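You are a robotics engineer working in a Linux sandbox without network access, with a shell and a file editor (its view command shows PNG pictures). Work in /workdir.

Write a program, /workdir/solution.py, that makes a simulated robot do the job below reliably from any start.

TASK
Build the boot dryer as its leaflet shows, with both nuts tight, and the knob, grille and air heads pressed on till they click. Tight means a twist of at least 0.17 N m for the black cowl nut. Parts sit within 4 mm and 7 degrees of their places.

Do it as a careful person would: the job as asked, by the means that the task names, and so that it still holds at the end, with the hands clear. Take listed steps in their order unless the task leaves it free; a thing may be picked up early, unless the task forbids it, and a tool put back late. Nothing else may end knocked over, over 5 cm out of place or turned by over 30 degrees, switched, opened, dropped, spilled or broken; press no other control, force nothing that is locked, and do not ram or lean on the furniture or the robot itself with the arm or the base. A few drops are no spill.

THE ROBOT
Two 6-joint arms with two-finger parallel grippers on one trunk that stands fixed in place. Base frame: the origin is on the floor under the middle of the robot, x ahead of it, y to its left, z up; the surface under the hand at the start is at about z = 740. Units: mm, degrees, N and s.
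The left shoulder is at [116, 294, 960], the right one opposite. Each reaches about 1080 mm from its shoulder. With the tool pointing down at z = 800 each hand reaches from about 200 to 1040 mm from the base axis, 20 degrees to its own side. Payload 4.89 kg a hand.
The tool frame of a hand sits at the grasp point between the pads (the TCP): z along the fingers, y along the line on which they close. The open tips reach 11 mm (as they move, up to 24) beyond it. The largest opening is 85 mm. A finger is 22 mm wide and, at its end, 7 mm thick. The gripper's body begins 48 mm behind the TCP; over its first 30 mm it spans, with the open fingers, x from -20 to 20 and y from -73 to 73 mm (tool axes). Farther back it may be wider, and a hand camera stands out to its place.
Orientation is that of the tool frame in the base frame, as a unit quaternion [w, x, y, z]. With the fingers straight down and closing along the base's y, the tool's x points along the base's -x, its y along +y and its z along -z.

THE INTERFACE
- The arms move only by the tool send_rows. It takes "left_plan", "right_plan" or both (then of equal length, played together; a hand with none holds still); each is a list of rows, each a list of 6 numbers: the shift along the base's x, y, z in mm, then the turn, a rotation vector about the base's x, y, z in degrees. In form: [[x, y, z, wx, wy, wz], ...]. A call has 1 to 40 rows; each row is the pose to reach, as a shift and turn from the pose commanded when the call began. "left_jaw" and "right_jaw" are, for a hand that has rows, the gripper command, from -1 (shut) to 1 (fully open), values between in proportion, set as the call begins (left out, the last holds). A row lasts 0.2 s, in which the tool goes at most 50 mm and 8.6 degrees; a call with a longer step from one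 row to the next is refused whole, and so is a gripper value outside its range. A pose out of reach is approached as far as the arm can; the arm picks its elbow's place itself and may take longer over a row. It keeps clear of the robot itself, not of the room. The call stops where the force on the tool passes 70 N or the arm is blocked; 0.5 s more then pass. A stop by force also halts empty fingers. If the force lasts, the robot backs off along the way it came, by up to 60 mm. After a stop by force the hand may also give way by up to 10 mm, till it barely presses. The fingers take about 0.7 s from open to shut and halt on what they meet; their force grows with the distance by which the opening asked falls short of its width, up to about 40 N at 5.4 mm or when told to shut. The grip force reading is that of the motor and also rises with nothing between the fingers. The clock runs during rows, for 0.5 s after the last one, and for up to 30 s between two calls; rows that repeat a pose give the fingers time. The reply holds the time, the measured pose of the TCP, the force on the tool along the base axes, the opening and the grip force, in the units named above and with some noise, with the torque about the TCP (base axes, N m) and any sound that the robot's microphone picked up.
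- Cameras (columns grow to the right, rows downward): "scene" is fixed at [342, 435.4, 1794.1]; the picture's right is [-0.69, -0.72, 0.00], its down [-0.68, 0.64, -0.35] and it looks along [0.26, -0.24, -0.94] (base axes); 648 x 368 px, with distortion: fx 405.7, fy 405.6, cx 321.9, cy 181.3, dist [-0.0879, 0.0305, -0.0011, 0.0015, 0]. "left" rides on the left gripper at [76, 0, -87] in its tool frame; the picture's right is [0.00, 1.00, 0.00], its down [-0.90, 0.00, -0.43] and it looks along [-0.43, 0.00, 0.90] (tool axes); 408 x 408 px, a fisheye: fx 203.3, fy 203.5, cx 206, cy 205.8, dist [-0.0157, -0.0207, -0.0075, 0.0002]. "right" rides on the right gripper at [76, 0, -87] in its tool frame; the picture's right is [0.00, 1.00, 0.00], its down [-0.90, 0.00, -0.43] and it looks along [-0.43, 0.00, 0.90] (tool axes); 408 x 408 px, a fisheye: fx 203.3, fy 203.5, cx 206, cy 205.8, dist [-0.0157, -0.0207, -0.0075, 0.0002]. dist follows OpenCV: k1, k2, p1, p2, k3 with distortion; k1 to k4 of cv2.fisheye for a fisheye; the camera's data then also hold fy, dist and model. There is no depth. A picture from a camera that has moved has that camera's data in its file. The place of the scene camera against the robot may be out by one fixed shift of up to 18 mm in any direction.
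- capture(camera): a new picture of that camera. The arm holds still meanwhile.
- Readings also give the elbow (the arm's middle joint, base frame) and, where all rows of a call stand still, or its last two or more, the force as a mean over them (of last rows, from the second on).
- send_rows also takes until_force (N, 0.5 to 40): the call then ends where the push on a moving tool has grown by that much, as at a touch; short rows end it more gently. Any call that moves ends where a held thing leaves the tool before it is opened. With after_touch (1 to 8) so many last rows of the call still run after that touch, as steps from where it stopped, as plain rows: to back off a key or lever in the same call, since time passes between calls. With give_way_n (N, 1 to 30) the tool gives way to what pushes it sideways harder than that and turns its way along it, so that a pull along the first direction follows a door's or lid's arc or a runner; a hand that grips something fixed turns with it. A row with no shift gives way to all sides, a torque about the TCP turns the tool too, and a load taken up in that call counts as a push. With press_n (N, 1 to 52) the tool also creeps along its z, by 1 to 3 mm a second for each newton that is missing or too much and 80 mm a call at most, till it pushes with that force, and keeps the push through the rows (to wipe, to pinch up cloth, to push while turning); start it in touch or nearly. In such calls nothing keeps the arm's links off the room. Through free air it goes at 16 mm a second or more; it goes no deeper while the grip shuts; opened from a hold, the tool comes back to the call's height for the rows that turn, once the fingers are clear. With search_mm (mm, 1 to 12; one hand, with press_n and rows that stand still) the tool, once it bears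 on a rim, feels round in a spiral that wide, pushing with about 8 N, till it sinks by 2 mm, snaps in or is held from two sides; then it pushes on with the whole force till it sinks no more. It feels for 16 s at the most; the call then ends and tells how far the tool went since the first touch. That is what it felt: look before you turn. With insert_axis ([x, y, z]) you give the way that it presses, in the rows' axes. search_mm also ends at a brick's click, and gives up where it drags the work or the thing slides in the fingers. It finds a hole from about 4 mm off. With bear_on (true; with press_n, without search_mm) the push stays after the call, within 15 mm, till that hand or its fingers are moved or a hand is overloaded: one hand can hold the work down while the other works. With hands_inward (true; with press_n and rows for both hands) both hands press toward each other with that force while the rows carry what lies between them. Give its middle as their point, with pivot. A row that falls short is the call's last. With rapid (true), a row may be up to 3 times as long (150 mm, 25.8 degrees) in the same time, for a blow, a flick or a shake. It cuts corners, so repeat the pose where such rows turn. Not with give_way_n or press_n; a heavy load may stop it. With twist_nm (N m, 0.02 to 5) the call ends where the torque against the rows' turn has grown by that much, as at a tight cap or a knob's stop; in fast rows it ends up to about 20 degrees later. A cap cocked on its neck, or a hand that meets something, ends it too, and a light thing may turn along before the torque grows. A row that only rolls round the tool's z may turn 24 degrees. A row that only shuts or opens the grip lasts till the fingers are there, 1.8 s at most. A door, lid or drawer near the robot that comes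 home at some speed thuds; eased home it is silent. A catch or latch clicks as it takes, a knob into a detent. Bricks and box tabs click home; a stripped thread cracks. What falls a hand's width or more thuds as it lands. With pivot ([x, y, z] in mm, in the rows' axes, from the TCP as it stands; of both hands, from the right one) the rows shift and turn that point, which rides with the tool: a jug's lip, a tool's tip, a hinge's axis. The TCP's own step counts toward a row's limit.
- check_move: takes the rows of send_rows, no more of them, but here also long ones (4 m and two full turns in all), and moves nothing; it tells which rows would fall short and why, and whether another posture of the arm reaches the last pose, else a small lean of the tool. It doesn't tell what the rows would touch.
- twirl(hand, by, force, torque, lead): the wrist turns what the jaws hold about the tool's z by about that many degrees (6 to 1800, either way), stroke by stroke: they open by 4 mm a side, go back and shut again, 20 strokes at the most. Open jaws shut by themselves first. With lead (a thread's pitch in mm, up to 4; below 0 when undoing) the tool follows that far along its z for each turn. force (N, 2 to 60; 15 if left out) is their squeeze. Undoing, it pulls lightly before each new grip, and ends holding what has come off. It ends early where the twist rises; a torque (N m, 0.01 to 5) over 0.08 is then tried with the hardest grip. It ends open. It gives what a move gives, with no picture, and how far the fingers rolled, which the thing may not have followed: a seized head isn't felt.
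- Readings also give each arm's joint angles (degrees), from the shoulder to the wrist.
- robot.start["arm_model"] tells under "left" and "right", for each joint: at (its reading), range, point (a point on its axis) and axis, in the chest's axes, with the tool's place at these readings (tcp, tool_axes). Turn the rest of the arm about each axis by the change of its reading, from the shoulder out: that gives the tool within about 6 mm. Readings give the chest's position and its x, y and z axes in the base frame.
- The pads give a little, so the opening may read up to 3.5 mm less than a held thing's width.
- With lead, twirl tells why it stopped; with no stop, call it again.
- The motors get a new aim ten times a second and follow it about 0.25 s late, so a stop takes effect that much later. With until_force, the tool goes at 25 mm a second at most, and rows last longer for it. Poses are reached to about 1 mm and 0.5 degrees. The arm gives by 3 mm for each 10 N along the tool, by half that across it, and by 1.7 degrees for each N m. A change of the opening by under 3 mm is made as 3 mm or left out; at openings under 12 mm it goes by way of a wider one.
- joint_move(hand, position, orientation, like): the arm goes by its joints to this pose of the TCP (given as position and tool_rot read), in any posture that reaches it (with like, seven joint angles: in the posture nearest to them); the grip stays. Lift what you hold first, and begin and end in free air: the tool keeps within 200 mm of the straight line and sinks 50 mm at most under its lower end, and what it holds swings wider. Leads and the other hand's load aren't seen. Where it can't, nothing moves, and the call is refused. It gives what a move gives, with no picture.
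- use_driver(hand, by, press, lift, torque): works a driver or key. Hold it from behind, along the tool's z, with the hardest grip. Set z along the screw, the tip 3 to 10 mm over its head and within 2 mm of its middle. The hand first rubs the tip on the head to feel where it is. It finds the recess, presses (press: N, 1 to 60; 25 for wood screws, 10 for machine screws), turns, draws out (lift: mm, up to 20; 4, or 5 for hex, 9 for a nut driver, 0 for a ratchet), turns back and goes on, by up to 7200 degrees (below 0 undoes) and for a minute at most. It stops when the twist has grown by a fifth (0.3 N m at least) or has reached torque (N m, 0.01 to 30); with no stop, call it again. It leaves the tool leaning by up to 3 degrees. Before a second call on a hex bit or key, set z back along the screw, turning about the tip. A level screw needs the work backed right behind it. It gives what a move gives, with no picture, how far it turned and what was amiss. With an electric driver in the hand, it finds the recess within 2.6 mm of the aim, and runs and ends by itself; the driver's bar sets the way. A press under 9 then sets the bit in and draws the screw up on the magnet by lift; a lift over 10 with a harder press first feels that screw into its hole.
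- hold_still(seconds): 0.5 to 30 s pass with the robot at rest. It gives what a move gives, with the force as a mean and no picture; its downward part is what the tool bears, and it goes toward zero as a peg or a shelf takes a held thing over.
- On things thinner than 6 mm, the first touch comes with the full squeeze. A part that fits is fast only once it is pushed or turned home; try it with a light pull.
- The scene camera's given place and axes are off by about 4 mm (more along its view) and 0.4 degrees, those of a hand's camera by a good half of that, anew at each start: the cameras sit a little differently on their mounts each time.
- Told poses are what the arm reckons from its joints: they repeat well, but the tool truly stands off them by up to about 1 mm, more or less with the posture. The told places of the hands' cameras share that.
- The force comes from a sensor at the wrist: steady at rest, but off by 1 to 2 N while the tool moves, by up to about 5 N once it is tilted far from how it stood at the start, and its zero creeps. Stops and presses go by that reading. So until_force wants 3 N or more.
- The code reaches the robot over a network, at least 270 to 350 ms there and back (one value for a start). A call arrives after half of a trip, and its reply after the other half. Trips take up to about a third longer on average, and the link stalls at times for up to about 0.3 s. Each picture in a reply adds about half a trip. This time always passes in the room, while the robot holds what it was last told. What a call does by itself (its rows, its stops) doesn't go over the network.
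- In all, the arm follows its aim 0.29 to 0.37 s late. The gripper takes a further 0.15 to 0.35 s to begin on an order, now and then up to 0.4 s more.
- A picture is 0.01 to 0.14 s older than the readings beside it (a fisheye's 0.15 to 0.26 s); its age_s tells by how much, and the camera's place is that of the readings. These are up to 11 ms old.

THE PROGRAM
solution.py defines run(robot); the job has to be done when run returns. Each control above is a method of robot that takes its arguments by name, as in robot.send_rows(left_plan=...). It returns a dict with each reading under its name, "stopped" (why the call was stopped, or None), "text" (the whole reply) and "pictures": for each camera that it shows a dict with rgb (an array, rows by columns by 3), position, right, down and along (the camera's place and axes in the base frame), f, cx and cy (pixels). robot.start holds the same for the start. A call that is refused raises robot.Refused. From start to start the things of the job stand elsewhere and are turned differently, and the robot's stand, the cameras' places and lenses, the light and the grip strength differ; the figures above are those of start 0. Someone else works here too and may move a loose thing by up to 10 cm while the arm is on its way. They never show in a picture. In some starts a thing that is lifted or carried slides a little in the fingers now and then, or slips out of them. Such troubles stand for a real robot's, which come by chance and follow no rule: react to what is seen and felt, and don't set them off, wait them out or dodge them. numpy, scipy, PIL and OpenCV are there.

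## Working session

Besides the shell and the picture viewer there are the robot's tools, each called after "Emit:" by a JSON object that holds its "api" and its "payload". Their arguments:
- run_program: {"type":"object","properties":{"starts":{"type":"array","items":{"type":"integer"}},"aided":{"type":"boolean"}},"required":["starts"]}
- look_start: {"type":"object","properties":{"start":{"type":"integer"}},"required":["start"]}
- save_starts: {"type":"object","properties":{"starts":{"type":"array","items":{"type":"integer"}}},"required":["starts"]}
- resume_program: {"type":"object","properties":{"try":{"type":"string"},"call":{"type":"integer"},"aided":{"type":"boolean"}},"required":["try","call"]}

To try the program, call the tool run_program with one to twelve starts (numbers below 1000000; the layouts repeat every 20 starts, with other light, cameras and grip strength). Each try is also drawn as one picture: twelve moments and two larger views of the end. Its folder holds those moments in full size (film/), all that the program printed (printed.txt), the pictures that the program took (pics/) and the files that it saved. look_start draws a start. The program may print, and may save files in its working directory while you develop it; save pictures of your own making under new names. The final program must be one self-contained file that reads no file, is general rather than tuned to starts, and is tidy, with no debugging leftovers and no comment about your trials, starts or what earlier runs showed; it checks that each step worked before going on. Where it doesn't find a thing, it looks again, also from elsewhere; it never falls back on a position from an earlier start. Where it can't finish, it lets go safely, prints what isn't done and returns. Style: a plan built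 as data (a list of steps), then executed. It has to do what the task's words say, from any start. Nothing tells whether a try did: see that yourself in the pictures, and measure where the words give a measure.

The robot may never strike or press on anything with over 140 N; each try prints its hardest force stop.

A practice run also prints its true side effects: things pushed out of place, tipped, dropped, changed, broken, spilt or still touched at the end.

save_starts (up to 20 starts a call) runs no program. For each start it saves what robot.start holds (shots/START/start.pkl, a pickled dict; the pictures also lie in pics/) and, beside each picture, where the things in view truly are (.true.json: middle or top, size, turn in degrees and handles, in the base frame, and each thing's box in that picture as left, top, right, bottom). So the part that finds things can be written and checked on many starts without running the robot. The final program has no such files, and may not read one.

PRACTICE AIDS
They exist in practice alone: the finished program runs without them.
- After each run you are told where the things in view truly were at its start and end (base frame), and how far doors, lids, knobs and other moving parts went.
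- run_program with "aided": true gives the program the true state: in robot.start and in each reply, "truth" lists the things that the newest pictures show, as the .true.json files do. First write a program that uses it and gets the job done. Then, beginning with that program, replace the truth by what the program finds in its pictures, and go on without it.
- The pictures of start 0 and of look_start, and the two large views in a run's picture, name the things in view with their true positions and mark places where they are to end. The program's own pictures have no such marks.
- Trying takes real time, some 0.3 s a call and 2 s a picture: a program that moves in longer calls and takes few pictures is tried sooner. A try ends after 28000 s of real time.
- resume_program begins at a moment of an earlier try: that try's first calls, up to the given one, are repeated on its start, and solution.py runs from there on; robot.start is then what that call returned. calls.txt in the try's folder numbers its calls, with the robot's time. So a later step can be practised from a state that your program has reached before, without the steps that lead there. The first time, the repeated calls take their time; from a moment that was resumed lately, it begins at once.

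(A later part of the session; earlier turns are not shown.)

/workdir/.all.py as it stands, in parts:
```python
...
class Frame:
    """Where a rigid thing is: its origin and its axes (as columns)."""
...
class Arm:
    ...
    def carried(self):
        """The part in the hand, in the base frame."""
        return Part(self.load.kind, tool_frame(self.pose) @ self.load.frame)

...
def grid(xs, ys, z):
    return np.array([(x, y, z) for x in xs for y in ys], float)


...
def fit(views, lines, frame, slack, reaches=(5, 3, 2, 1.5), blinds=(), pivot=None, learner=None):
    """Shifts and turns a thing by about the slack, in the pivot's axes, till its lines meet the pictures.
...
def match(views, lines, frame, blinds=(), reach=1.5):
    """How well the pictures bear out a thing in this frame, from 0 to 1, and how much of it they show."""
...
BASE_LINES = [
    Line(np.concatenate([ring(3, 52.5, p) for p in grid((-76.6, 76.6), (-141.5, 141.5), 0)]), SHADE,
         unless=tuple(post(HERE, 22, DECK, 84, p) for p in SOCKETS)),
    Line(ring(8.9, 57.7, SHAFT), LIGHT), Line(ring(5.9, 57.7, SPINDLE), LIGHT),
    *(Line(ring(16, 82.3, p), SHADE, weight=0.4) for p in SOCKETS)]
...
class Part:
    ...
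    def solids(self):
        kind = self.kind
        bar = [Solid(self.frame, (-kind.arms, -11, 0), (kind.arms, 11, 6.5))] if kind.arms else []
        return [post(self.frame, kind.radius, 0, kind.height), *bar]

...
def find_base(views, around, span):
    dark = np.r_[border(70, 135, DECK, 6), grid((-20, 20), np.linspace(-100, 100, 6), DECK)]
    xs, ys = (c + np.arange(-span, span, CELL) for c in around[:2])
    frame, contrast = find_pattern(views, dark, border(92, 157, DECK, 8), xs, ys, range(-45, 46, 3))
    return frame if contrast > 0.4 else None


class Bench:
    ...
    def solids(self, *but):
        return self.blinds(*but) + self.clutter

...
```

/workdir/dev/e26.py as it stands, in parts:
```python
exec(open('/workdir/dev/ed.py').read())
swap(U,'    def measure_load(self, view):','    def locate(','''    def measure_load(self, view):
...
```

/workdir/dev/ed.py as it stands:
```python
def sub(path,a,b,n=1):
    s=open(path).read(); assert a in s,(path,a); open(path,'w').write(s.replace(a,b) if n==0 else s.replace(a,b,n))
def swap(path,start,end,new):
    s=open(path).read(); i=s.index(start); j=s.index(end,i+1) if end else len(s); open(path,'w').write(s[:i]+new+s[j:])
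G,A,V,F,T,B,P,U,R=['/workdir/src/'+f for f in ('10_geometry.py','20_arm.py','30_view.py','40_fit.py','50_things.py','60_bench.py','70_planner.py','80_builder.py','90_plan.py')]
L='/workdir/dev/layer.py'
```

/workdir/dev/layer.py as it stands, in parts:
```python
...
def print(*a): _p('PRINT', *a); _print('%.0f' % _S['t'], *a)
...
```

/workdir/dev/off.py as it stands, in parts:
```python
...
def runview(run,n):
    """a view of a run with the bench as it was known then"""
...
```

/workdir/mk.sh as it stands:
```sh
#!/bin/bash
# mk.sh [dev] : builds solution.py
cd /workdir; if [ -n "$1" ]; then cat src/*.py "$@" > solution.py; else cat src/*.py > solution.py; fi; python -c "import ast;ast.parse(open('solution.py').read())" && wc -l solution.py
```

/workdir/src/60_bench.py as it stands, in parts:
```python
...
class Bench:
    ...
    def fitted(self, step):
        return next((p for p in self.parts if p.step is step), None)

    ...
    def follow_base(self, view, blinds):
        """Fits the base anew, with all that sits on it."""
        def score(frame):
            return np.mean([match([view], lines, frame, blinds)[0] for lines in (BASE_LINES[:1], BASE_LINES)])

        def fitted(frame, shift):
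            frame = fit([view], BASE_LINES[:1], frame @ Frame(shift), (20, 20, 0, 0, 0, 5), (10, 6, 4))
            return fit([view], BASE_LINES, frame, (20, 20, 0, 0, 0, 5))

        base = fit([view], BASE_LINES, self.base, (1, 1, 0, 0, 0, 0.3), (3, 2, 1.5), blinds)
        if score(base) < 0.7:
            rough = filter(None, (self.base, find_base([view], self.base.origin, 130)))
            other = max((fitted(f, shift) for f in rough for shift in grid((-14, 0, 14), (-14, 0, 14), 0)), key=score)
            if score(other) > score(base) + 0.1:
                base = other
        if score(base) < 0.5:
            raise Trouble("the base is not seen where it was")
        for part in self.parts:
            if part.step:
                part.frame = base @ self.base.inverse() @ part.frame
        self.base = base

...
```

```bash
cd /workdir && cat > dev/t87.py <<'EOF'
exec(open('/workdir/dev/off.py').read())
for run,n in (('026_start179',13),('026_start179',12),('026_start179',11),('025_start159',12),('026_start172',12)):
    v=runview(run,n); b=v.bench; o=b.base.origin.copy()
    blinds=[s for p in b.parts for s in p.solids()]+(v.arm.carried().solids() if v.arm.load else [])
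    def score(frame): return [match([v], lines, frame, blinds)[0] for lines in (BASE_LINES[:1], BASE_LINES)]
    res=[]
    for f in (b.base,find_base([v],b.base.origin,130)):
        for sh in grid((-14,0,14),(-14,0,14),0):
            g=fit([v], BASE_LINES[:1], f @ Frame(sh), (20, 20, 0, 0, 0, 5), (10, 6, 4)); g=fit([v], BASE_LINES, g, (20, 20, 0, 0, 0, 5))
            res.append((tuple(g.origin[:2].round().tolist()),tuple(np.round(score(g),2).tolist())))
    print(run,n,o.round(1),np.round(score(b.base),2),sorted(set(res),key=lambda r:-sum(r[1]))[:5])
EOF
python dev/t87.py
```

```text
026_start179 13 [674.3 184.2 740. ] [0.76 0.23] [((674.0, 205.0), (0.86, 0.38)), ((674.0, 184.0), (0.76, 0.23)), ((674.0, 177.0), (0.52, 0.15)), ((674.0, 177.0), (0.51, 0.14)), ((700.0, 184.0), (0.44, 0.1))]
026_start179 12 [674.2 199.  740. ] [0.62 0.82] [((674.0, 205.0), (0.88, 0.48)), ((674.0, 205.0), (0.88, 0.47)), ((674.0, 184.0), (0.78, 0.18)), ((674.0, 184.0), (0.77, 0.18)), ((664.0, 205.0), (0.59, 0.23))]
026_start179 11 [674.  199.2 740. ] [0.63 0.88] [((674.0, 205.0), (0.86, 0.32)), ((674.0, 185.0), (0.67, 0.14)), ((654.0, 205.0), (0.56, 0.12)), ((659.0, 185.0), (0.46, 0.12))]
025_start159 12 [674.5 199.6 740. ] [0.66 0.84] [((675.0, 206.0), (0.89, 0.53)), ((675.0, 206.0), (0.89, 0.52)), ((675.0, 206.0), (0.88, 0.53)), ((675.0, 206.0), (0.88, 0.52)), ((675.0, 185.0), (0.7, 0.19))]
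026_start172 12 [574.5 148.8 739.9] [0.68 0.77] [((574.0, 155.0), (0.88, 0.55)), ((574.0, 155.0), (0.88, 0.54)), ((566.0, 155.0), (0.65, 0.38)), ((574.0, 135.0), (0.74, 0.2)), ((574.0, 135.0), (0.74, 0.19))]
```

```bash
cd /workdir && python - <<'EOF'
exec(open('/workdir/dev/ed.py').read())
swap(B,'''        def fitted(frame, shift):
''','''        if score(base) < 0.5:''','''        base = fit([view], BASE_LINES, self.base, (1, 1, 0, 0, 0, 0.3), (3, 2, 1.5), blinds)
        if score(base) < 0.7:
            rough = filter(None, (self.base, find_base([view], self.base.origin, 130)))
            other = max((fit([view], BASE_LINES, frame @ Frame(shift), (20, 20, 0, 0, 0, 5), (10, 6, 4, 2, 1.5))
                         for frame in rough for shift in grid((-12, 0, 12), (-12, 0, 12), 0)), key=score)
            if score(other) > score(base) + 0.1:
                base = other
''')
EOF
time python dev/t85.py; sed -n '/def follow_base/,/self.base = base/p' src/60_bench.py
```

```text
[0.49 0.68 0.7  0.78 0.89] 0.04371584699453552
('026_start179', 13, 0) 21.03678338827714
('026_start179', 13, 0) 21.03678338827714
moved base
('025_start157', 63, 13) [-4.  4.  0.] 1.6940903208365554
('026_start172', 45, 7) [-57. -18.   0.] 73.65537979025733
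('025_start154', 15, 1) [-60.  -5.   0.] the base is not seen where it was
('025_start161', 82, 17) [-1.  3.  0.] 1.220621980293214
('025_start163', 76, 15) [-0.  6.  0.] 5.228459991405334
('025_start159', 34, 4) [-29.   9.   0.] 4.9090212181723025
('026_start176', 11, 0) [-18. -24.   0.] the base is not seen where it was
7
    def follow_base(self, view, blinds):
        """Fits the base anew, with all that sits on it."""
        def score(frame):
            return np.mean([match([view], lines, frame, blinds)[0] for lines in (BASE_LINES[:1], BASE_LINES)])

        base = fit([view], BASE_LINES, self.base, (1, 1, 0, 0, 0, 0.3), (3, 2, 1.5), blinds)
        if score(base) < 0.7:
            rough = filter(None, (self.base, find_base([view], self.base.origin, 130)))
            other = max((fit([view], BASE_LINES, frame @ Frame(shift), (20, 20, 0, 0, 0, 5), (10, 6, 4, 2, 1.5))
                         for frame in rough for shift in grid((-12, 0, 12), (-12, 0, 12), 0)), key=score)
            if score(other) > score(base) + 0.1:
                base = other
        if score(base) < 0.5:
            raise Trouble("the base is not seen where it was")
        for part in self.parts:
            if part.step:
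                part.frame = base @ self.base.inverse() @ part.frame
        self.base = base
real	1m6.714s
user	1m6.011s
sys	0m0.164s
```

```bash
cd /workdir && ./mk.sh dev/layer.py && grep -n "follow_base\|measure_load" dev/layer.py
```

```text
1926 solution.py
68:_wrap(Builder, 'measure_load', lambda s, view: s.arm.load.frame, _ml)
```

Emit:
{"api": "run_program", "payload": {"starts": [180,181,182,183,184,185,186,187,188,189,190,191], "aided": true}}

```text
start 180: the program ran to its end; ended at 1106 s after 420 calls; force stops 0; side effects: none; picture: runs/027_start180/film.png
truly, at the start (base frame, mm): fan wheel middle [469.0, 29.0, 747.0], turned -73.0 degrees; fan cowl middle [539.0, 391.0, 757.0], turned 4.0 degrees; dust filter middle [817.0, 468.0, 748.0], turned 79.0 degrees; cedar cartridge middle [499.0, 510.0, 761.0], turned 33.0 degrees; long air tube middle [746.0, 476.0, 810.0], turned -175.0 degrees; cedar cartridge middle [851.0, -210.0, 761.0], turned -33.0 degrees; long air tube middle [506.0, -123.0, 810.0], turned -129.0 degrees; cedar cartridge middle [911.0, 380.0, 761.0], turned 115.0 degrees; short air tube middle [769.0, 351.0, 785.0], turned 112.0 degrees; cedar cartridge middle [730.0, -111.0, 761.0], turned -101.0 degrees; short air tube middle [655.0, -64.0, 785.0], turned 167.0 degrees; fan grille middle [430.0, -92.0, 749.0], turned -112.0 degrees; heat knob middle [504.0, 249.0, 749.0], turned 53.0 degrees; black cowl nut middle [486.0, 117.0, 747.0], turned 89.0 degrees; black cowl nut middle [734.0, -46.0, 747.0], turned 54.0 degrees; air head middle [515.0, 182.0, 762.0], turned -162.0 degrees
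truly, at the end (base frame, mm): fan cowl middle [634.0, 185.0, 812.0], turned 90.0 degrees; dust filter middle [634.0, 185.0, 826.0], turned 78.0 degrees; long air tube middle [718.0, 262.0, 871.0], turned -175.0 degrees; long air tube middle [718.0, 188.0, 871.0], turned -129.0 degrees; short air tube middle [718.0, 40.0, 846.0], turned 113.0 degrees; short air tube middle [718.0, 114.0, 846.0], turned 173.0 degrees; fan grille middle [634.0, 185.0, 830.0], turned -113.0 degrees; heat knob middle [633.0, 39.0, 806.0], turned 57.0 degrees; black cowl nut middle [633.0, 252.0, 808.0], turned 64.0 degrees; black cowl nut middle [633.0, 120.0, 808.0], turned 27.0 degrees; air head middle [718.0, 40.0, 899.0], turned -162.0 degrees; air head middle [718.0, 262.0, 949.0], turned 148.0 degrees; air head middle [718.0, 188.0, 949.0], turned -161.0 degrees; air head middle [718.0, 114.0, 899.0], turned -29.0 degrees; brass thumb nut middle [469.0, -434.0, 747.0], turned 90.0 degrees; heel riser middle [551.0, -434.0, 746.0], turned -90.0 degrees
139 Trying again: the fingers did not get hold of the fan cowl.
1106 The boot dryer is built.

start 181: the program ran to its end; ended at 1453 s after 583 calls; force stops 0; side effects: none; picture: runs/027_start181/film.png
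truly, at the start (base frame, mm): fan wheel middle [455.0, 28.0, 747.0], turned -11.0 degrees; fan cowl middle [524.0, 84.0, 757.0], turned -91.0 degrees; dust filter middle [539.0, 295.0, 748.0], turned -68.0 degrees; cedar cartridge middle [880.0, 426.0, 761.0], turned -121.0 degrees; long air tube middle [722.0, 467.0, 810.0], turned 29.0 degrees; cedar cartridge middle [776.0, -119.0, 761.0], turned 78.0 degrees; long air tube middle [686.0, -81.0, 810.0], turned -170.0 degrees; cedar cartridge middle [566.0, 410.0, 761.0], turned 50.0 degrees; short air tube middle [723.0, 354.0, 785.0], turned -18.0 degrees; cedar cartridge middle [835.0, -90.0, 761.0], turned -147.0 degrees; short air tube middle [640.0, -154.0, 785.0], turned 55.0 degrees; fan grille middle [544.0, -91.0, 749.0], turned -149.0 degrees; heat knob middle [457.0, 107.0, 749.0], turned -170.0 degrees; black cowl nut middle [470.0, 475.0, 747.0], turned 140.0 degrees; black cowl nut middle [579.0, -195.0, 747.0], turned 128.0 degrees; air head middle [507.0, 413.0, 762.0], turned -55.0 degrees
truly, at the end (base frame, mm): fan cowl middle [634.0, 186.0, 812.0], turned 90.0 degrees; long air tube middle [718.0, 262.0, 871.0], turned 29.0 degrees; long air tube middle [719.0, 187.0, 871.0], turned -173.0 degrees; short air tube middle [718.0, 40.0, 846.0], turned -18.0 degrees; short air tube middle [719.0, 114.0, 846.0], turned 56.0 degrees; fan grille middle [634.0, 186.0, 830.0], turned -149.0 degrees; heat knob middle [633.0, 39.0, 806.0], turned -177.0 degrees; black cowl nut middle [634.0, 252.0, 808.0], turned 116.0 degrees; black cowl nut middle [633.0, 120.0, 808.0], turned 107.0 degrees; air head middle [718.0, 40.0, 899.0], turned -56.0 degrees; air head middle [719.0, 187.0, 949.0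], turned -120.0 degrees; air head middle [718.0, 262.0, 949.0], turned -121.0 degrees; air head middle [719.0, 114.0, 899.0], turned -90.0 degrees; brass thumb nut middle [469.0, -434.0, 747.0], turned 90.0 degrees; boot dryer base middle [673.0, 151.0, 780.0], turned -90.0 degrees; heel riser middle [551.0, -434.0, 746.0], turned -90.0 degrees
143 Trying again: the fan cowl slipped out of the fingers.
154 Trying again: the fan cowl is not seen on its place.
1453 The boot dryer is built.

start 182: the program ran to its end; ended at 1036 s after 407 calls; force stops 0; side effects: none; picture: runs/027_start182/film.png
truly, at the start (base frame, mm): fan wheel middle [718.0, -208.0, 747.0], turned -62.0 degrees; fan cowl middle [442.0, 149.0, 757.0], turned -91.0 degrees; dust filter middle [369.0, 207.0, 748.0], turned -25.0 degrees; cedar cartridge middle [768.0, 387.0, 761.0], turned -134.0 degrees; long air tube middle [476.0, 520.0, 810.0], turned 124.0 degrees; cedar cartridge middle [634.0, -68.0, 761.0], turned -166.0 degrees; long air tube middle [712.0, -132.0, 810.0], turned 169.0 degrees; cedar cartridge middle [344.0, 300.0, 761.0], turned -171.0 degrees; short air tube middle [605.0, 355.0, 785.0], turned -63.0 degrees; cedar cartridge middle [524.0, -52.0, 761.0], turned 144.0 degrees; short air tube middle [597.0, -122.0, 785.0], turned -106.0 degrees; fan grille middle [400.0, -164.0, 749.0], turned 54.0 degrees; heat knob middle [664.0, 352.0, 749.0], turned 77.0 degrees; black cowl nut middle [430.0, 305.0, 747.0], turned 147.0 degrees; black cowl nut middle [342.0, -14.0, 747.0], turned 138.0 degrees; air head middle [344.0, 487.0, 762.0], turned 67.0 degrees
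truly, at the end (base frame, mm): fan cowl middle [533.0, 186.0, 812.0], turned -91.0 degrees; dust filter middle [533.0, 186.0, 826.0], turned -24.0 degrees; long air tube middle [618.0, 261.0, 871.0], turned 124.0 degrees; long air tube middle [618.0, 188.0, 871.0], turned 169.0 degrees; short air tube middle [617.0, 40.0, 846.0], turned -63.0 degrees; short air tube middle [617.0, 113.0, 846.0], turned -106.0 degrees; fan grille middle [533.0, 186.0, 830.0], turned 55.0 degrees; heat knob middle [532.0, 39.0, 806.0], turned 77.0 degrees; black cowl nut middle [533.0, 120.0, 808.0], turned 123.0 degrees; black cowl nut middle [534.0, 252.0, 808.0], turned 115.0 degrees; air head middle [617.0, 114.0, 899.0], turned 65.0 degrees; air head middle [617.0, 40.0, 899.0], turned -29.0 degrees; air head middle [618.0, 261.0, 949.0], turned -134.0 degrees; air head middle [618.0, 188.0, 949.0], turned 176.0 degrees; boot dryer base middle [573.0, 151.0, 780.0], turned -90.0 degrees; dryer leaflet middle [849.0, 126.0, 873.0], turned -95.0 degrees
1036 The boot dryer is built.

start 183: the program ran to its end; ended at 3109 s after 1699 calls; force stops 0; side effects: none; picture: runs/027_start183/film.png
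truly, at the start (base frame, mm): fan wheel middle [322.0, 313.0, 747.0], turned 33.0 degrees; fan cowl middle [247.0, 514.0, 757.0], turned -91.0 degrees; dust filter middle [297.0, 647.0, 748.0], turned 31.0 degrees; cedar cartridge middle [322.0, 476.0, 761.0], turned -54.0 degrees; long air tube middle [593.0, 324.0, 810.0], turned 105.0 degrees; cedar cartridge middle [296.0, 42.0, 761.0], turned -21.0 degrees; long air tube middle [355.0, 73.0, 810.0], turned 13.0 degrees; cedar cartridge middle [595.0, 625.0, 761.0], turned 146.0 degrees; short air tube middle [618.0, 671.0, 785.0], turned 88.0 degrees; cedar cartridge middle [487.0, -14.0, 761.0], turned -8.0 degrees; short air tube middle [670.0, 64.0, 785.0], turned 89.0 degrees; fan grille middle [456.0, 53.0, 749.0], turned -96.0 degrees; heat knob middle [394.0, 578.0, 749.0], turned -124.0 degrees; black cowl nut middle [310.0, 381.0, 747.0], turned -50.0 degrees; black cowl nut middle [374.0, -57.0, 747.0], turned -36.0 degrees; air head middle [490.0, 624.0, 762.0], turned 56.0 degrees
truly, at the end (base frame, mm): fan wheel middle [322.0, 313.0, 747.0], turned 33.0 degrees; fan cowl middle [247.0, 514.0, 757.0], turned -91.0 degrees; dust filter middle [297.0, 647.0, 748.0], turned 31.0 degrees; cedar cartridge middle [322.0, 476.0, 761.0], turned -54.0 degrees; long air tube middle [593.0, 324.0, 810.0], turned 105.0 degrees; cedar cartridge middle [296.0, 42.0, 761.0], turned -21.0 degrees; long air tube middle [355.0, 73.0, 810.0], turned 13.0 degrees; cedar cartridge middle [595.0, 625.0, 761.0], turned 146.0 degrees; short air tube middle [618.0, 671.0, 785.0], turned 88.0 degrees; cedar cartridge middle [487.0, -14.0, 761.0], turned -8.0 degrees; short air tube middle [670.0, 64.0, 785.0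], turned 89.0 degrees; fan grille middle [456.0, 53.0, 749.0], turned -96.0 degrees; heat knob middle [662.0, -49.0, 749.0], turned -179.0 degrees; black cowl nut middle [310.0, 381.0, 747.0], turned -50.0 degrees; black cowl nut middle [374.0, -57.0, 747.0], turned -36.0 degrees; air head middle [490.0, 624.0, 762.0], turned 56.0 degrees
62 Trying again: the heat knob slipped out of the fingers.
442 Trying again: the heat knob could not be taken.
772 Trying again: the heat knob could not be taken.
1103 Trying again: the heat knob could not be taken.
1436 Trying again: the heat knob could not be taken.
1767 Trying again: the heat knob could not be taken.
2101 Trying again: the heat knob could not be taken.
2432 Trying again: the heat knob could not be taken.
2765 Trying again: the heat knob could not be taken.
3097 Stopped: the heat knob could not be taken.
3108 Not done: heat knob, fan wheel, fan cowl, cowl nut, cowl nut, dust filter, fan grille, cedar cartridge, cedar cartridge, cedar cartridge, cedar cartridge, short air tube, short air tube, long air tube, long air tube, air head, air head, air head, air head

start 184: the program ran to its end; ended at 1072 s after 404 calls; force stops 0; side effects: none; picture: runs/027_start184/film.png
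truly, at the start (base frame, mm): fan wheel middle [486.0, 11.0, 747.0], turned -169.0 degrees; fan cowl middle [392.0, 231.0, 757.0], turned 89.0 degrees; dust filter middle [639.0, 528.0, 748.0], turned -155.0 degrees; cedar cartridge middle [487.0, 232.0, 761.0], turned -132.0 degrees; long air tube middle [696.0, 393.0, 810.0], turned 151.0 degrees; cedar cartridge middle [739.0, -23.0, 761.0], turned 110.0 degrees; long air tube middle [500.0, -125.0, 810.0], turned -88.0 degrees; cedar cartridge middle [463.0, 303.0, 761.0], turned -35.0 degrees; short air tube middle [494.0, 531.0, 785.0], turned -164.0 degrees; cedar cartridge middle [552.0, -108.0, 761.0], turned 74.0 degrees; short air tube middle [444.0, -86.0, 785.0], turned 32.0 degrees; fan grille middle [671.0, -135.0, 749.0], turned -105.0 degrees; heat knob middle [414.0, 26.0, 749.0], turned 135.0 degrees; black cowl nut middle [608.0, 425.0, 747.0], turned -62.0 degrees; black cowl nut middle [694.0, -56.0, 747.0], turned -73.0 degrees; air head middle [555.0, 374.0, 762.0], turned 91.0 degrees
truly, at the end (base frame, mm): fan cowl middle [583.0, 185.0, 812.0], turned 90.0 degrees; dust filter middle [583.0, 185.0, 826.0], turned -101.0 degrees; long air tube middle [669.0, 262.0, 871.0], turned 150.0 degrees; long air tube middle [668.0, 188.0, 871.0], turned -87.0 degrees; short air tube middle [668.0, 113.0, 846.0], turned -164.0 degrees; short air tube middle [667.0, 39.0, 846.0], turned 31.0 degrees; fan grille middle [583.0, 185.0, 830.0], turned -105.0 degrees; heat knob middle [583.0, 38.0, 806.0], turned 135.0 degrees; black cowl nut middle [584.0, 251.0, 808.0], turned -77.0 degrees; black cowl nut middle [583.0, 119.0, 808.0], turned -97.0 degrees; air head middle [668.0, 188.0, 949.0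], turned 91.0 degrees; air head middle [668.0, 113.0, 899.0], turned 12.0 degrees; air head middle [669.0, 262.0, 949.0], turned -24.0 degrees; air head middle [667.0, 39.0, 899.0], turned -137.0 degrees; brass thumb nut middle [419.0, -434.0, 747.0], turned 90.0 degrees; heel riser middle [501.0, -434.0, 746.0], turned -90.0 degrees
1072 The boot dryer is built.

start 185: the program ran to its end; ended at 994 s after 387 calls; force stops 0; side effects: none; picture: runs/027_start185/film.png
truly, at the start (base frame, mm): fan wheel middle [320.0, -5.0, 747.0], turned 161.0 degrees; fan cowl middle [293.0, 162.0, 757.0], turned -60.0 degrees; dust filter middle [393.0, 31.0, 748.0], turned 49.0 degrees; cedar cartridge middle [395.0, 156.0, 761.0], turned 111.0 degrees; long air tube middle [621.0, 328.0, 810.0], turned 103.0 degrees; cedar cartridge middle [401.0, -49.0, 761.0], turned 16.0 degrees; long air tube middle [673.0, -202.0, 810.0], turned 77.0 degrees; cedar cartridge middle [510.0, 407.0, 761.0], turned -160.0 degrees; short air tube middle [415.0, 455.0, 785.0], turned -115.0 degrees; cedar cartridge middle [391.0, 110.0, 761.0], turned 133.0 degrees; short air tube middle [440.0, -182.0, 785.0], turned 144.0 degrees; fan grille middle [330.0, -109.0, 749.0], turned -94.0 degrees; heat knob middle [402.0, 377.0, 749.0], turned 179.0 degrees; black cowl nut middle [519.0, 448.0, 747.0], turned -91.0 degrees; black cowl nut middle [531.0, -114.0, 747.0], turned 148.0 degrees; air head middle [654.0, 433.0, 762.0], turned 60.0 degrees
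truly, at the end (base frame, mm): fan cowl middle [483.0, 185.0, 812.0], turned -90.0 degrees; dust filter middle [483.0, 185.0, 826.0], turned 49.0 degrees; long air tube middle [568.0, 187.0, 871.0], turned 103.0 degrees; long air tube middle [568.0, 261.0, 871.0], turned 77.0 degrees; short air tube middle [567.0, 113.0, 846.0], turned -118.0 degrees; short air tube middle [567.0, 39.0, 846.0], turned 143.0 degrees; fan grille middle [483.0, 185.0, 830.0], turned -94.0 degrees; heat knob middle [483.0, 38.0, 806.0], turned 179.0 degrees; black cowl nut middle [483.0, 251.0, 808.0], turned -108.0 degrees; black cowl nut middle [483.0, 119.0, 808.0], turned 126.0 degrees; air head middle [568.0, 261.0, 949.0], turned 59.0 degrees; air head middle [568.0, 187.0, 949.0], turned -33.0 degrees; air head middle [567.0, 39.0, 899.0], turned -109.0 degrees; air head middle [567.0, 113.0, 899.0], turned 88.0 degrees; heel riser middle [401.0, -434.0, 746.0], turned -90.0 degrees; brass thumb nut middle [319.0, -434.0, 747.0], turned 90.0 degrees
994 The boot dryer is built.

start 186: the program ran to its end; ended at 1144 s after 450 calls; force stops 0; side effects: none; picture: runs/027_start186/film.png
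truly, at the start (base frame, mm): fan wheel middle [476.0, 212.0, 747.0], turned -149.0 degrees; fan cowl middle [478.0, 344.0, 757.0], turned 94.0 degrees; dust filter middle [474.0, 110.0, 748.0], turned -99.0 degrees; cedar cartridge middle [706.0, 531.0, 761.0], turned 1.0 degrees; long air tube middle [617.0, 390.0, 810.0], turned 62.0 degrees; cedar cartridge middle [543.0, -163.0, 761.0], turned -123.0 degrees; long air tube middle [596.0, -118.0, 810.0], turned 112.0 degrees; cedar cartridge middle [764.0, 390.0, 761.0], turned 156.0 degrees; short air tube middle [720.0, 392.0, 785.0], turned 93.0 degrees; cedar cartridge middle [799.0, 117.0, 761.0], turned 169.0 degrees; short air tube middle [891.0, -34.0, 785.0], turned 137.0 degrees; fan grille middle [537.0, -19.0, 749.0], turned -50.0 degrees; heat knob middle [560.0, 421.0, 749.0], turned -88.0 degrees; black cowl nut middle [802.0, 508.0, 747.0], turned 89.0 degrees; black cowl nut middle [460.0, -39.0, 747.0], turned -27.0 degrees; air head middle [682.0, 454.0, 762.0], turned 51.0 degrees
truly, at the end (base frame, mm): fan cowl middle [632.0, 234.0, 812.0], turned 91.0 degrees; dust filter middle [632.0, 235.0, 826.0], turned -101.0 degrees; long air tube middle [717.0, 312.0, 871.0], turned 62.0 degrees; long air tube middle [717.0, 238.0, 871.0], turned 113.0 degrees; short air tube middle [718.0, 90.0, 846.0], turned 93.0 degrees; short air tube middle [718.0, 163.0, 846.0], turned 139.0 degrees; fan grille middle [632.0, 234.0, 830.0], turned -52.0 degrees; heat knob middle [633.0, 88.0, 806.0], turned -80.0 degrees; black cowl nut middle [632.0, 301.0, 808.0], turned 67.0 degrees; black cowl nut middle [633.0, 169.0, 808.0], turned -64.0 degrees; air head middle [717.0, 238.0, 949.0], turned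 51.0 degrees; air head middle [718.0, 90.0, 899.0], turned 49.0 degrees; air head middle [717.0, 312.0, 949.0], turned 123.0 degrees; air head middle [718.0, 163.0, 899.0], turned -169.0 degrees; brass thumb nut middle [469.0, -384.0, 747.0], turned 90.0 degrees; heel riser middle [551.0, -756.0, 746.0], turned -90.0 degrees
63 Trying again: the fingers did not get hold of the heat knob.
215 Trying again: the fan cowl did not go on.
1144 The boot dryer is built.

start 187: the program ran to its end; ended at 1016 s after 387 calls; force stops 0; side effects: none; picture: runs/027_start187/film.png
truly, at the start (base frame, mm): fan wheel middle [573.0, -56.0, 747.0], turned -159.0 degrees; fan cowl middle [381.0, 187.0, 757.0], turned -97.0 degrees; dust filter middle [300.0, 139.0, 748.0], turned -110.0 degrees; cedar cartridge middle [418.0, 423.0, 761.0], turned 134.0 degrees; long air tube middle [647.0, 503.0, 810.0], turned -172.0 degrees; cedar cartridge middle [480.0, -211.0, 761.0], turned -132.0 degrees; long air tube middle [312.0, -208.0, 810.0], turned 103.0 degrees; cedar cartridge middle [568.0, 518.0, 761.0], turned 42.0 degrees; short air tube middle [546.0, 347.0, 785.0], turned -112.0 degrees; cedar cartridge middle [303.0, -110.0, 761.0], turned 156.0 degrees; short air tube middle [396.0, -67.0, 785.0], turned 113.0 degrees; fan grille middle [310.0, -13.0, 749.0], turned 43.0 degrees; heat knob middle [404.0, 334.0, 749.0], turned 41.0 degrees; black cowl nut middle [460.0, 339.0, 747.0], turned -104.0 degrees; black cowl nut middle [407.0, -143.0, 747.0], turned 96.0 degrees; air head middle [571.0, 464.0, 762.0], turned -90.0 degrees
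truly, at the end (base frame, mm): fan cowl middle [483.0, 185.0, 812.0], turned -90.0 degrees; dust filter middle [483.0, 185.0, 826.0], turned -112.0 degrees; long air tube middle [568.0, 261.0, 871.0], turned -172.0 degrees; long air tube middle [568.0, 187.0, 871.0], turned 103.0 degrees; short air tube middle [568.0, 113.0, 846.0], turned -113.0 degrees; short air tube middle [568.0, 40.0, 846.0], turned 113.0 degrees; fan grille middle [483.0, 185.0, 830.0], turned 42.0 degrees; heat knob middle [483.0, 38.0, 806.0], turned 43.0 degrees; black cowl nut middle [483.0, 119.0, 808.0], turned -131.0 degrees; black cowl nut middle [483.0, 251.0, 808.0], turned 72.0 degrees; air head middle [568.0, 261.0, 949.0], turned -91.0 degrees; air head middle [568.0, 113.0, 899.0], turned 112.0 degrees; air head middle [568.0, 40.0, 899.0], turned 7.0 degrees; air head middle [568.0, 187.0, 949.0], turned -26.0 degrees; heel riser middle [401.0, -434.0, 746.0], turned -90.0 degrees; brass thumb nut middle [319.0, -434.0, 747.0], turned 90.0 degrees
1016 The boot dryer is built.

start 188: the program ran to its end; ended at 1086 s after 437 calls; force stops 0; side effects: none; picture: runs/027_start188/film.png
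truly, at the start (base frame, mm): fan wheel middle [396.0, -170.0, 747.0], turned 79.0 degrees; fan cowl middle [467.0, 163.0, 757.0], turned -96.0 degrees; dust filter middle [494.0, 9.0, 748.0], turned -19.0 degrees; cedar cartridge middle [420.0, 470.0, 761.0], turned 174.0 degrees; long air tube middle [757.0, 463.0, 810.0], turned 3.0 degrees; cedar cartridge middle [741.0, 75.0, 761.0], turned -1.0 degrees; long air tube middle [509.0, -74.0, 810.0], turned 34.0 degrees; cedar cartridge middle [455.0, 308.0, 761.0], turned 100.0 degrees; short air tube middle [708.0, 349.0, 785.0], turned -120.0 degrees; cedar cartridge middle [562.0, -183.0, 761.0], turned -97.0 degrees; short air tube middle [728.0, -126.0, 785.0], turned 52.0 degrees; fan grille middle [416.0, 17.0, 749.0], turned 168.0 degrees; heat knob middle [525.0, 328.0, 749.0], turned 107.0 degrees; black cowl nut middle [652.0, 461.0, 747.0], turned -97.0 degrees; black cowl nut middle [503.0, -137.0, 747.0], turned -143.0 degrees; air head middle [481.0, 529.0, 762.0], turned -99.0 degrees
truly, at the end (base frame, mm): fan cowl middle [583.0, 185.0, 812.0], turned -90.0 degrees; long air tube middle [668.0, 262.0, 871.0], turned 3.0 degrees; long air tube middle [668.0, 187.0, 871.0], turned 32.0 degrees; short air tube middle [668.0, 40.0, 846.0], turned -120.0 degrees; short air tube middle [668.0, 113.0, 846.0], turned 53.0 degrees; fan grille middle [583.0, 185.0, 830.0], turned 169.0 degrees; heat knob middle [583.0, 38.0, 806.0], turned 106.0 degrees; black cowl nut middle [583.0, 251.0, 808.0], turned -125.0 degrees; black cowl nut middle [583.0, 119.0, 808.0], turned -171.0 degrees; air head middle [668.0, 262.0, 949.0], turned -100.0 degrees; air head middle [668.0, 40.0, 899.0], turned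 -152.0 degrees; air head middle [668.0, 187.0, 949.0], turned -4.0 degrees; air head middle [668.0, 113.0, 899.0], turned -1.0 degrees; boot dryer base middle [623.0, 150.0, 780.0], turned -90.0 degrees; brass thumb nut middle [419.0, -434.0, 747.0], turned 90.0 degrees; heel riser middle [501.0, -434.0, 746.0], turned -90.0 degrees
697 Trying again: the cedar cartridge slipped out of the fingers.
1086 The boot dryer is built.

start 189: the program ran to its end; ended at 1017 s after 388 calls; force stops 0; side effects: none; picture: runs/027_start189/film.png
truly, at the start (base frame, mm): fan wheel middle [411.0, 383.0, 747.0], turned 130.0 degrees; fan cowl middle [361.0, 160.0, 757.0], turned 96.0 degrees; dust filter middle [389.0, 622.0, 748.0], turned 88.0 degrees; cedar cartridge middle [609.0, 490.0, 761.0], turned -7.0 degrees; long air tube middle [492.0, 452.0, 810.0], turned -96.0 degrees; cedar cartridge middle [654.0, 60.0, 761.0], turned -106.0 degrees; long air tube middle [510.0, -86.0, 810.0], turned 165.0 degrees; cedar cartridge middle [382.0, 533.0, 761.0], turned -148.0 degrees; short air tube middle [637.0, 443.0, 785.0], turned 57.0 degrees; cedar cartridge middle [656.0, -81.0, 761.0], turned -173.0 degrees; short air tube middle [725.0, -18.0, 785.0], turned 72.0 degrees; fan grille middle [425.0, 33.0, 749.0], turned -86.0 degrees; heat knob middle [687.0, 505.0, 749.0], turned -23.0 degrees; black cowl nut middle [599.0, 633.0, 747.0], turned 129.0 degrees; black cowl nut middle [364.0, -67.0, 747.0], turned 55.0 degrees; air head middle [402.0, 456.0, 762.0], turned -81.0 degrees
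truly, at the end (base frame, mm): fan cowl middle [533.0, 284.0, 812.0], turned 91.0 degrees; dust filter middle [533.0, 285.0, 826.0], turned 86.0 degrees; long air tube middle [618.0, 287.0, 871.0], turned -95.0 degrees; long air tube middle [618.0, 361.0, 871.0], turned 166.0 degrees; short air tube middle [618.0, 138.0, 846.0], turned 57.0 degrees; short air tube middle [619.0, 213.0, 846.0], turned 74.0 degrees; fan grille middle [533.0, 284.0, 830.0], turned -85.0 degrees; heat knob middle [534.0, 138.0, 806.0], turned -23.0 degrees; black cowl nut middle [533.0, 351.0, 808.0], turned 103.0 degrees; black cowl nut middle [533.0, 219.0, 808.0], turned 27.0 degrees; air head middle [618.0, 287.0, 949.0], turned -80.0 degrees; air head middle [618.0, 139.0, 899.0], turned -170.0 degrees; air head middle [618.0, 361.0, 949.0], turned 96.0 degrees; air head middle [618.0, 213.0, 899.0], turned 35.0 degrees; heel riser middle [451.0, -706.0, 746.0], turned -90.0 degrees; heel block middle [451.0, -795.0, 757.0], turned -90.0 degrees
1016 The boot dryer is built.

start 190: the program ran to its end; ended at 1023 s after 399 calls; force stops 0; side effects: none; picture: runs/027_start190/film.png
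truly, at the start (base frame, mm): fan wheel middle [613.0, -166.0, 747.0], turned -3.0 degrees; fan cowl middle [269.0, 274.0, 757.0], turned 107.0 degrees; dust filter middle [360.0, 96.0, 748.0], turned 2.0 degrees; cedar cartridge middle [410.0, 237.0, 761.0], turned -26.0 degrees; long air tube middle [506.0, 389.0, 810.0], turned -86.0 degrees; cedar cartridge middle [313.0, 53.0, 761.0], turned -78.0 degrees; long air tube middle [335.0, -140.0, 810.0], turned 136.0 degrees; cedar cartridge middle [395.0, 145.0, 761.0], turned -2.0 degrees; short air tube middle [639.0, 504.0, 785.0], turned -65.0 degrees; cedar cartridge middle [303.0, -14.0, 761.0], turned -151.0 degrees; short air tube middle [514.0, -89.0, 785.0], turned 6.0 degrees; fan grille middle [369.0, -29.0, 749.0], turned -89.0 degrees; heat knob middle [494.0, 513.0, 749.0], turned -47.0 degrees; black cowl nut middle [303.0, 504.0, 747.0], turned 167.0 degrees; black cowl nut middle [352.0, 206.0, 747.0], turned 145.0 degrees; air head middle [378.0, 393.0, 762.0], turned 163.0 degrees
truly, at the end (base frame, mm): fan cowl middle [483.0, 185.0, 812.0], turned 90.0 degrees; dust filter middle [483.0, 186.0, 826.0], turned 2.0 degrees; long air tube middle [569.0, 261.0, 871.0], turned -87.0 degrees; long air tube middle [568.0, 187.0, 871.0], turned 135.0 degrees; short air tube middle [568.0, 114.0, 846.0], turned -65.0 degrees; short air tube middle [568.0, 40.0, 846.0], turned 6.0 degrees; fan grille middle [483.0, 185.0, 830.0], turned -89.0 degrees; heat knob middle [483.0, 38.0, 806.0], turned -31.0 degrees; black cowl nut middle [483.0, 251.0, 808.0], turned 144.0 degrees; black cowl nut middle [483.0, 119.0, 808.0], turned 117.0 degrees; air head middle [568.0, 40.0, 899.0], turned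 163.0 degrees; air head middle [568.0, 114.0, 899.0], turned 74.0 degrees; air head middle [569.0, 261.0, 949.0], turned -90.0 degrees; air head middle [568.0, 187.0, 949.0], turned 126.0 degrees; heel riser middle [401.0, -434.0, 746.0], turned -90.0 degrees; brass thumb nut middle [319.0, -434.0, 747.0], turned 90.0 degrees
1023 The boot dryer is built.

start 191: the program ran to its end; ended at 1081 s after 414 calls; force stops 0; side effects: none; picture: runs/027_start191/film.png
truly, at the start (base frame, mm): fan wheel middle [371.0, -146.0, 747.0], turned 115.0 degrees; fan cowl middle [430.0, 191.0, 757.0], turned -83.0 degrees; dust filter middle [415.0, 52.0, 748.0], turned 51.0 degrees; cedar cartridge middle [347.0, 392.0, 761.0], turned -70.0 degrees; long air tube middle [519.0, 462.0, 810.0], turned 147.0 degrees; cedar cartridge middle [348.0, 69.0, 761.0], turned -164.0 degrees; long air tube middle [488.0, -85.0, 810.0], turned 145.0 degrees; cedar cartridge middle [450.0, 405.0, 761.0], turned -61.0 degrees; short air tube middle [633.0, 453.0, 785.0], turned -137.0 degrees; cedar cartridge middle [707.0, 206.0, 761.0], turned -130.0 degrees; short air tube middle [451.0, -18.0, 785.0], turned 78.0 degrees; fan grille middle [659.0, -21.0, 749.0], turned -3.0 degrees; heat knob middle [395.0, 349.0, 749.0], turned -16.0 degrees; black cowl nut middle [662.0, 395.0, 747.0], turned -38.0 degrees; black cowl nut middle [526.0, -142.0, 747.0], turned -138.0 degrees; air head middle [696.0, 525.0, 762.0], turned -165.0 degrees
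truly, at the end (base frame, mm): fan cowl middle [533.0, 235.0, 812.0], turned -90.0 degrees; dust filter middle [533.0, 236.0, 826.0], turned 51.0 degrees; long air tube middle [617.0, 237.0, 871.0], turned 147.0 degrees; long air tube middle [618.0, 312.0, 871.0], turned 145.0 degrees; short air tube middle [618.0, 90.0, 846.0], turned -137.0 degrees; short air tube middle [618.0, 163.0, 846.0], turned 78.0 degrees; fan grille middle [533.0, 235.0, 830.0], turned -4.0 degrees; heat knob middle [533.0, 89.0, 806.0], turned -15.0 degrees; black cowl nut middle [533.0, 170.0, 808.0], turned -67.0 degrees; black cowl nut middle [533.0, 302.0, 808.0], turned -162.0 degrees; air head middle [618.0, 312.0, 949.0], turned -165.0 degrees; air head middle [618.0, 163.0, 899.0], turned 64.0 degrees; air head middle [618.0, 90.0, 899.0], turned 79.0 degrees; air head middle [617.0, 237.0, 949.0], turned 153.0 degrees; heel riser middle [451.0, -756.0, 746.0], turned -90.0 degrees; boot dryer base middle [573.0, 201.0, 780.0], turned -90.0 degrees
1080 The boot dryer is built.
```

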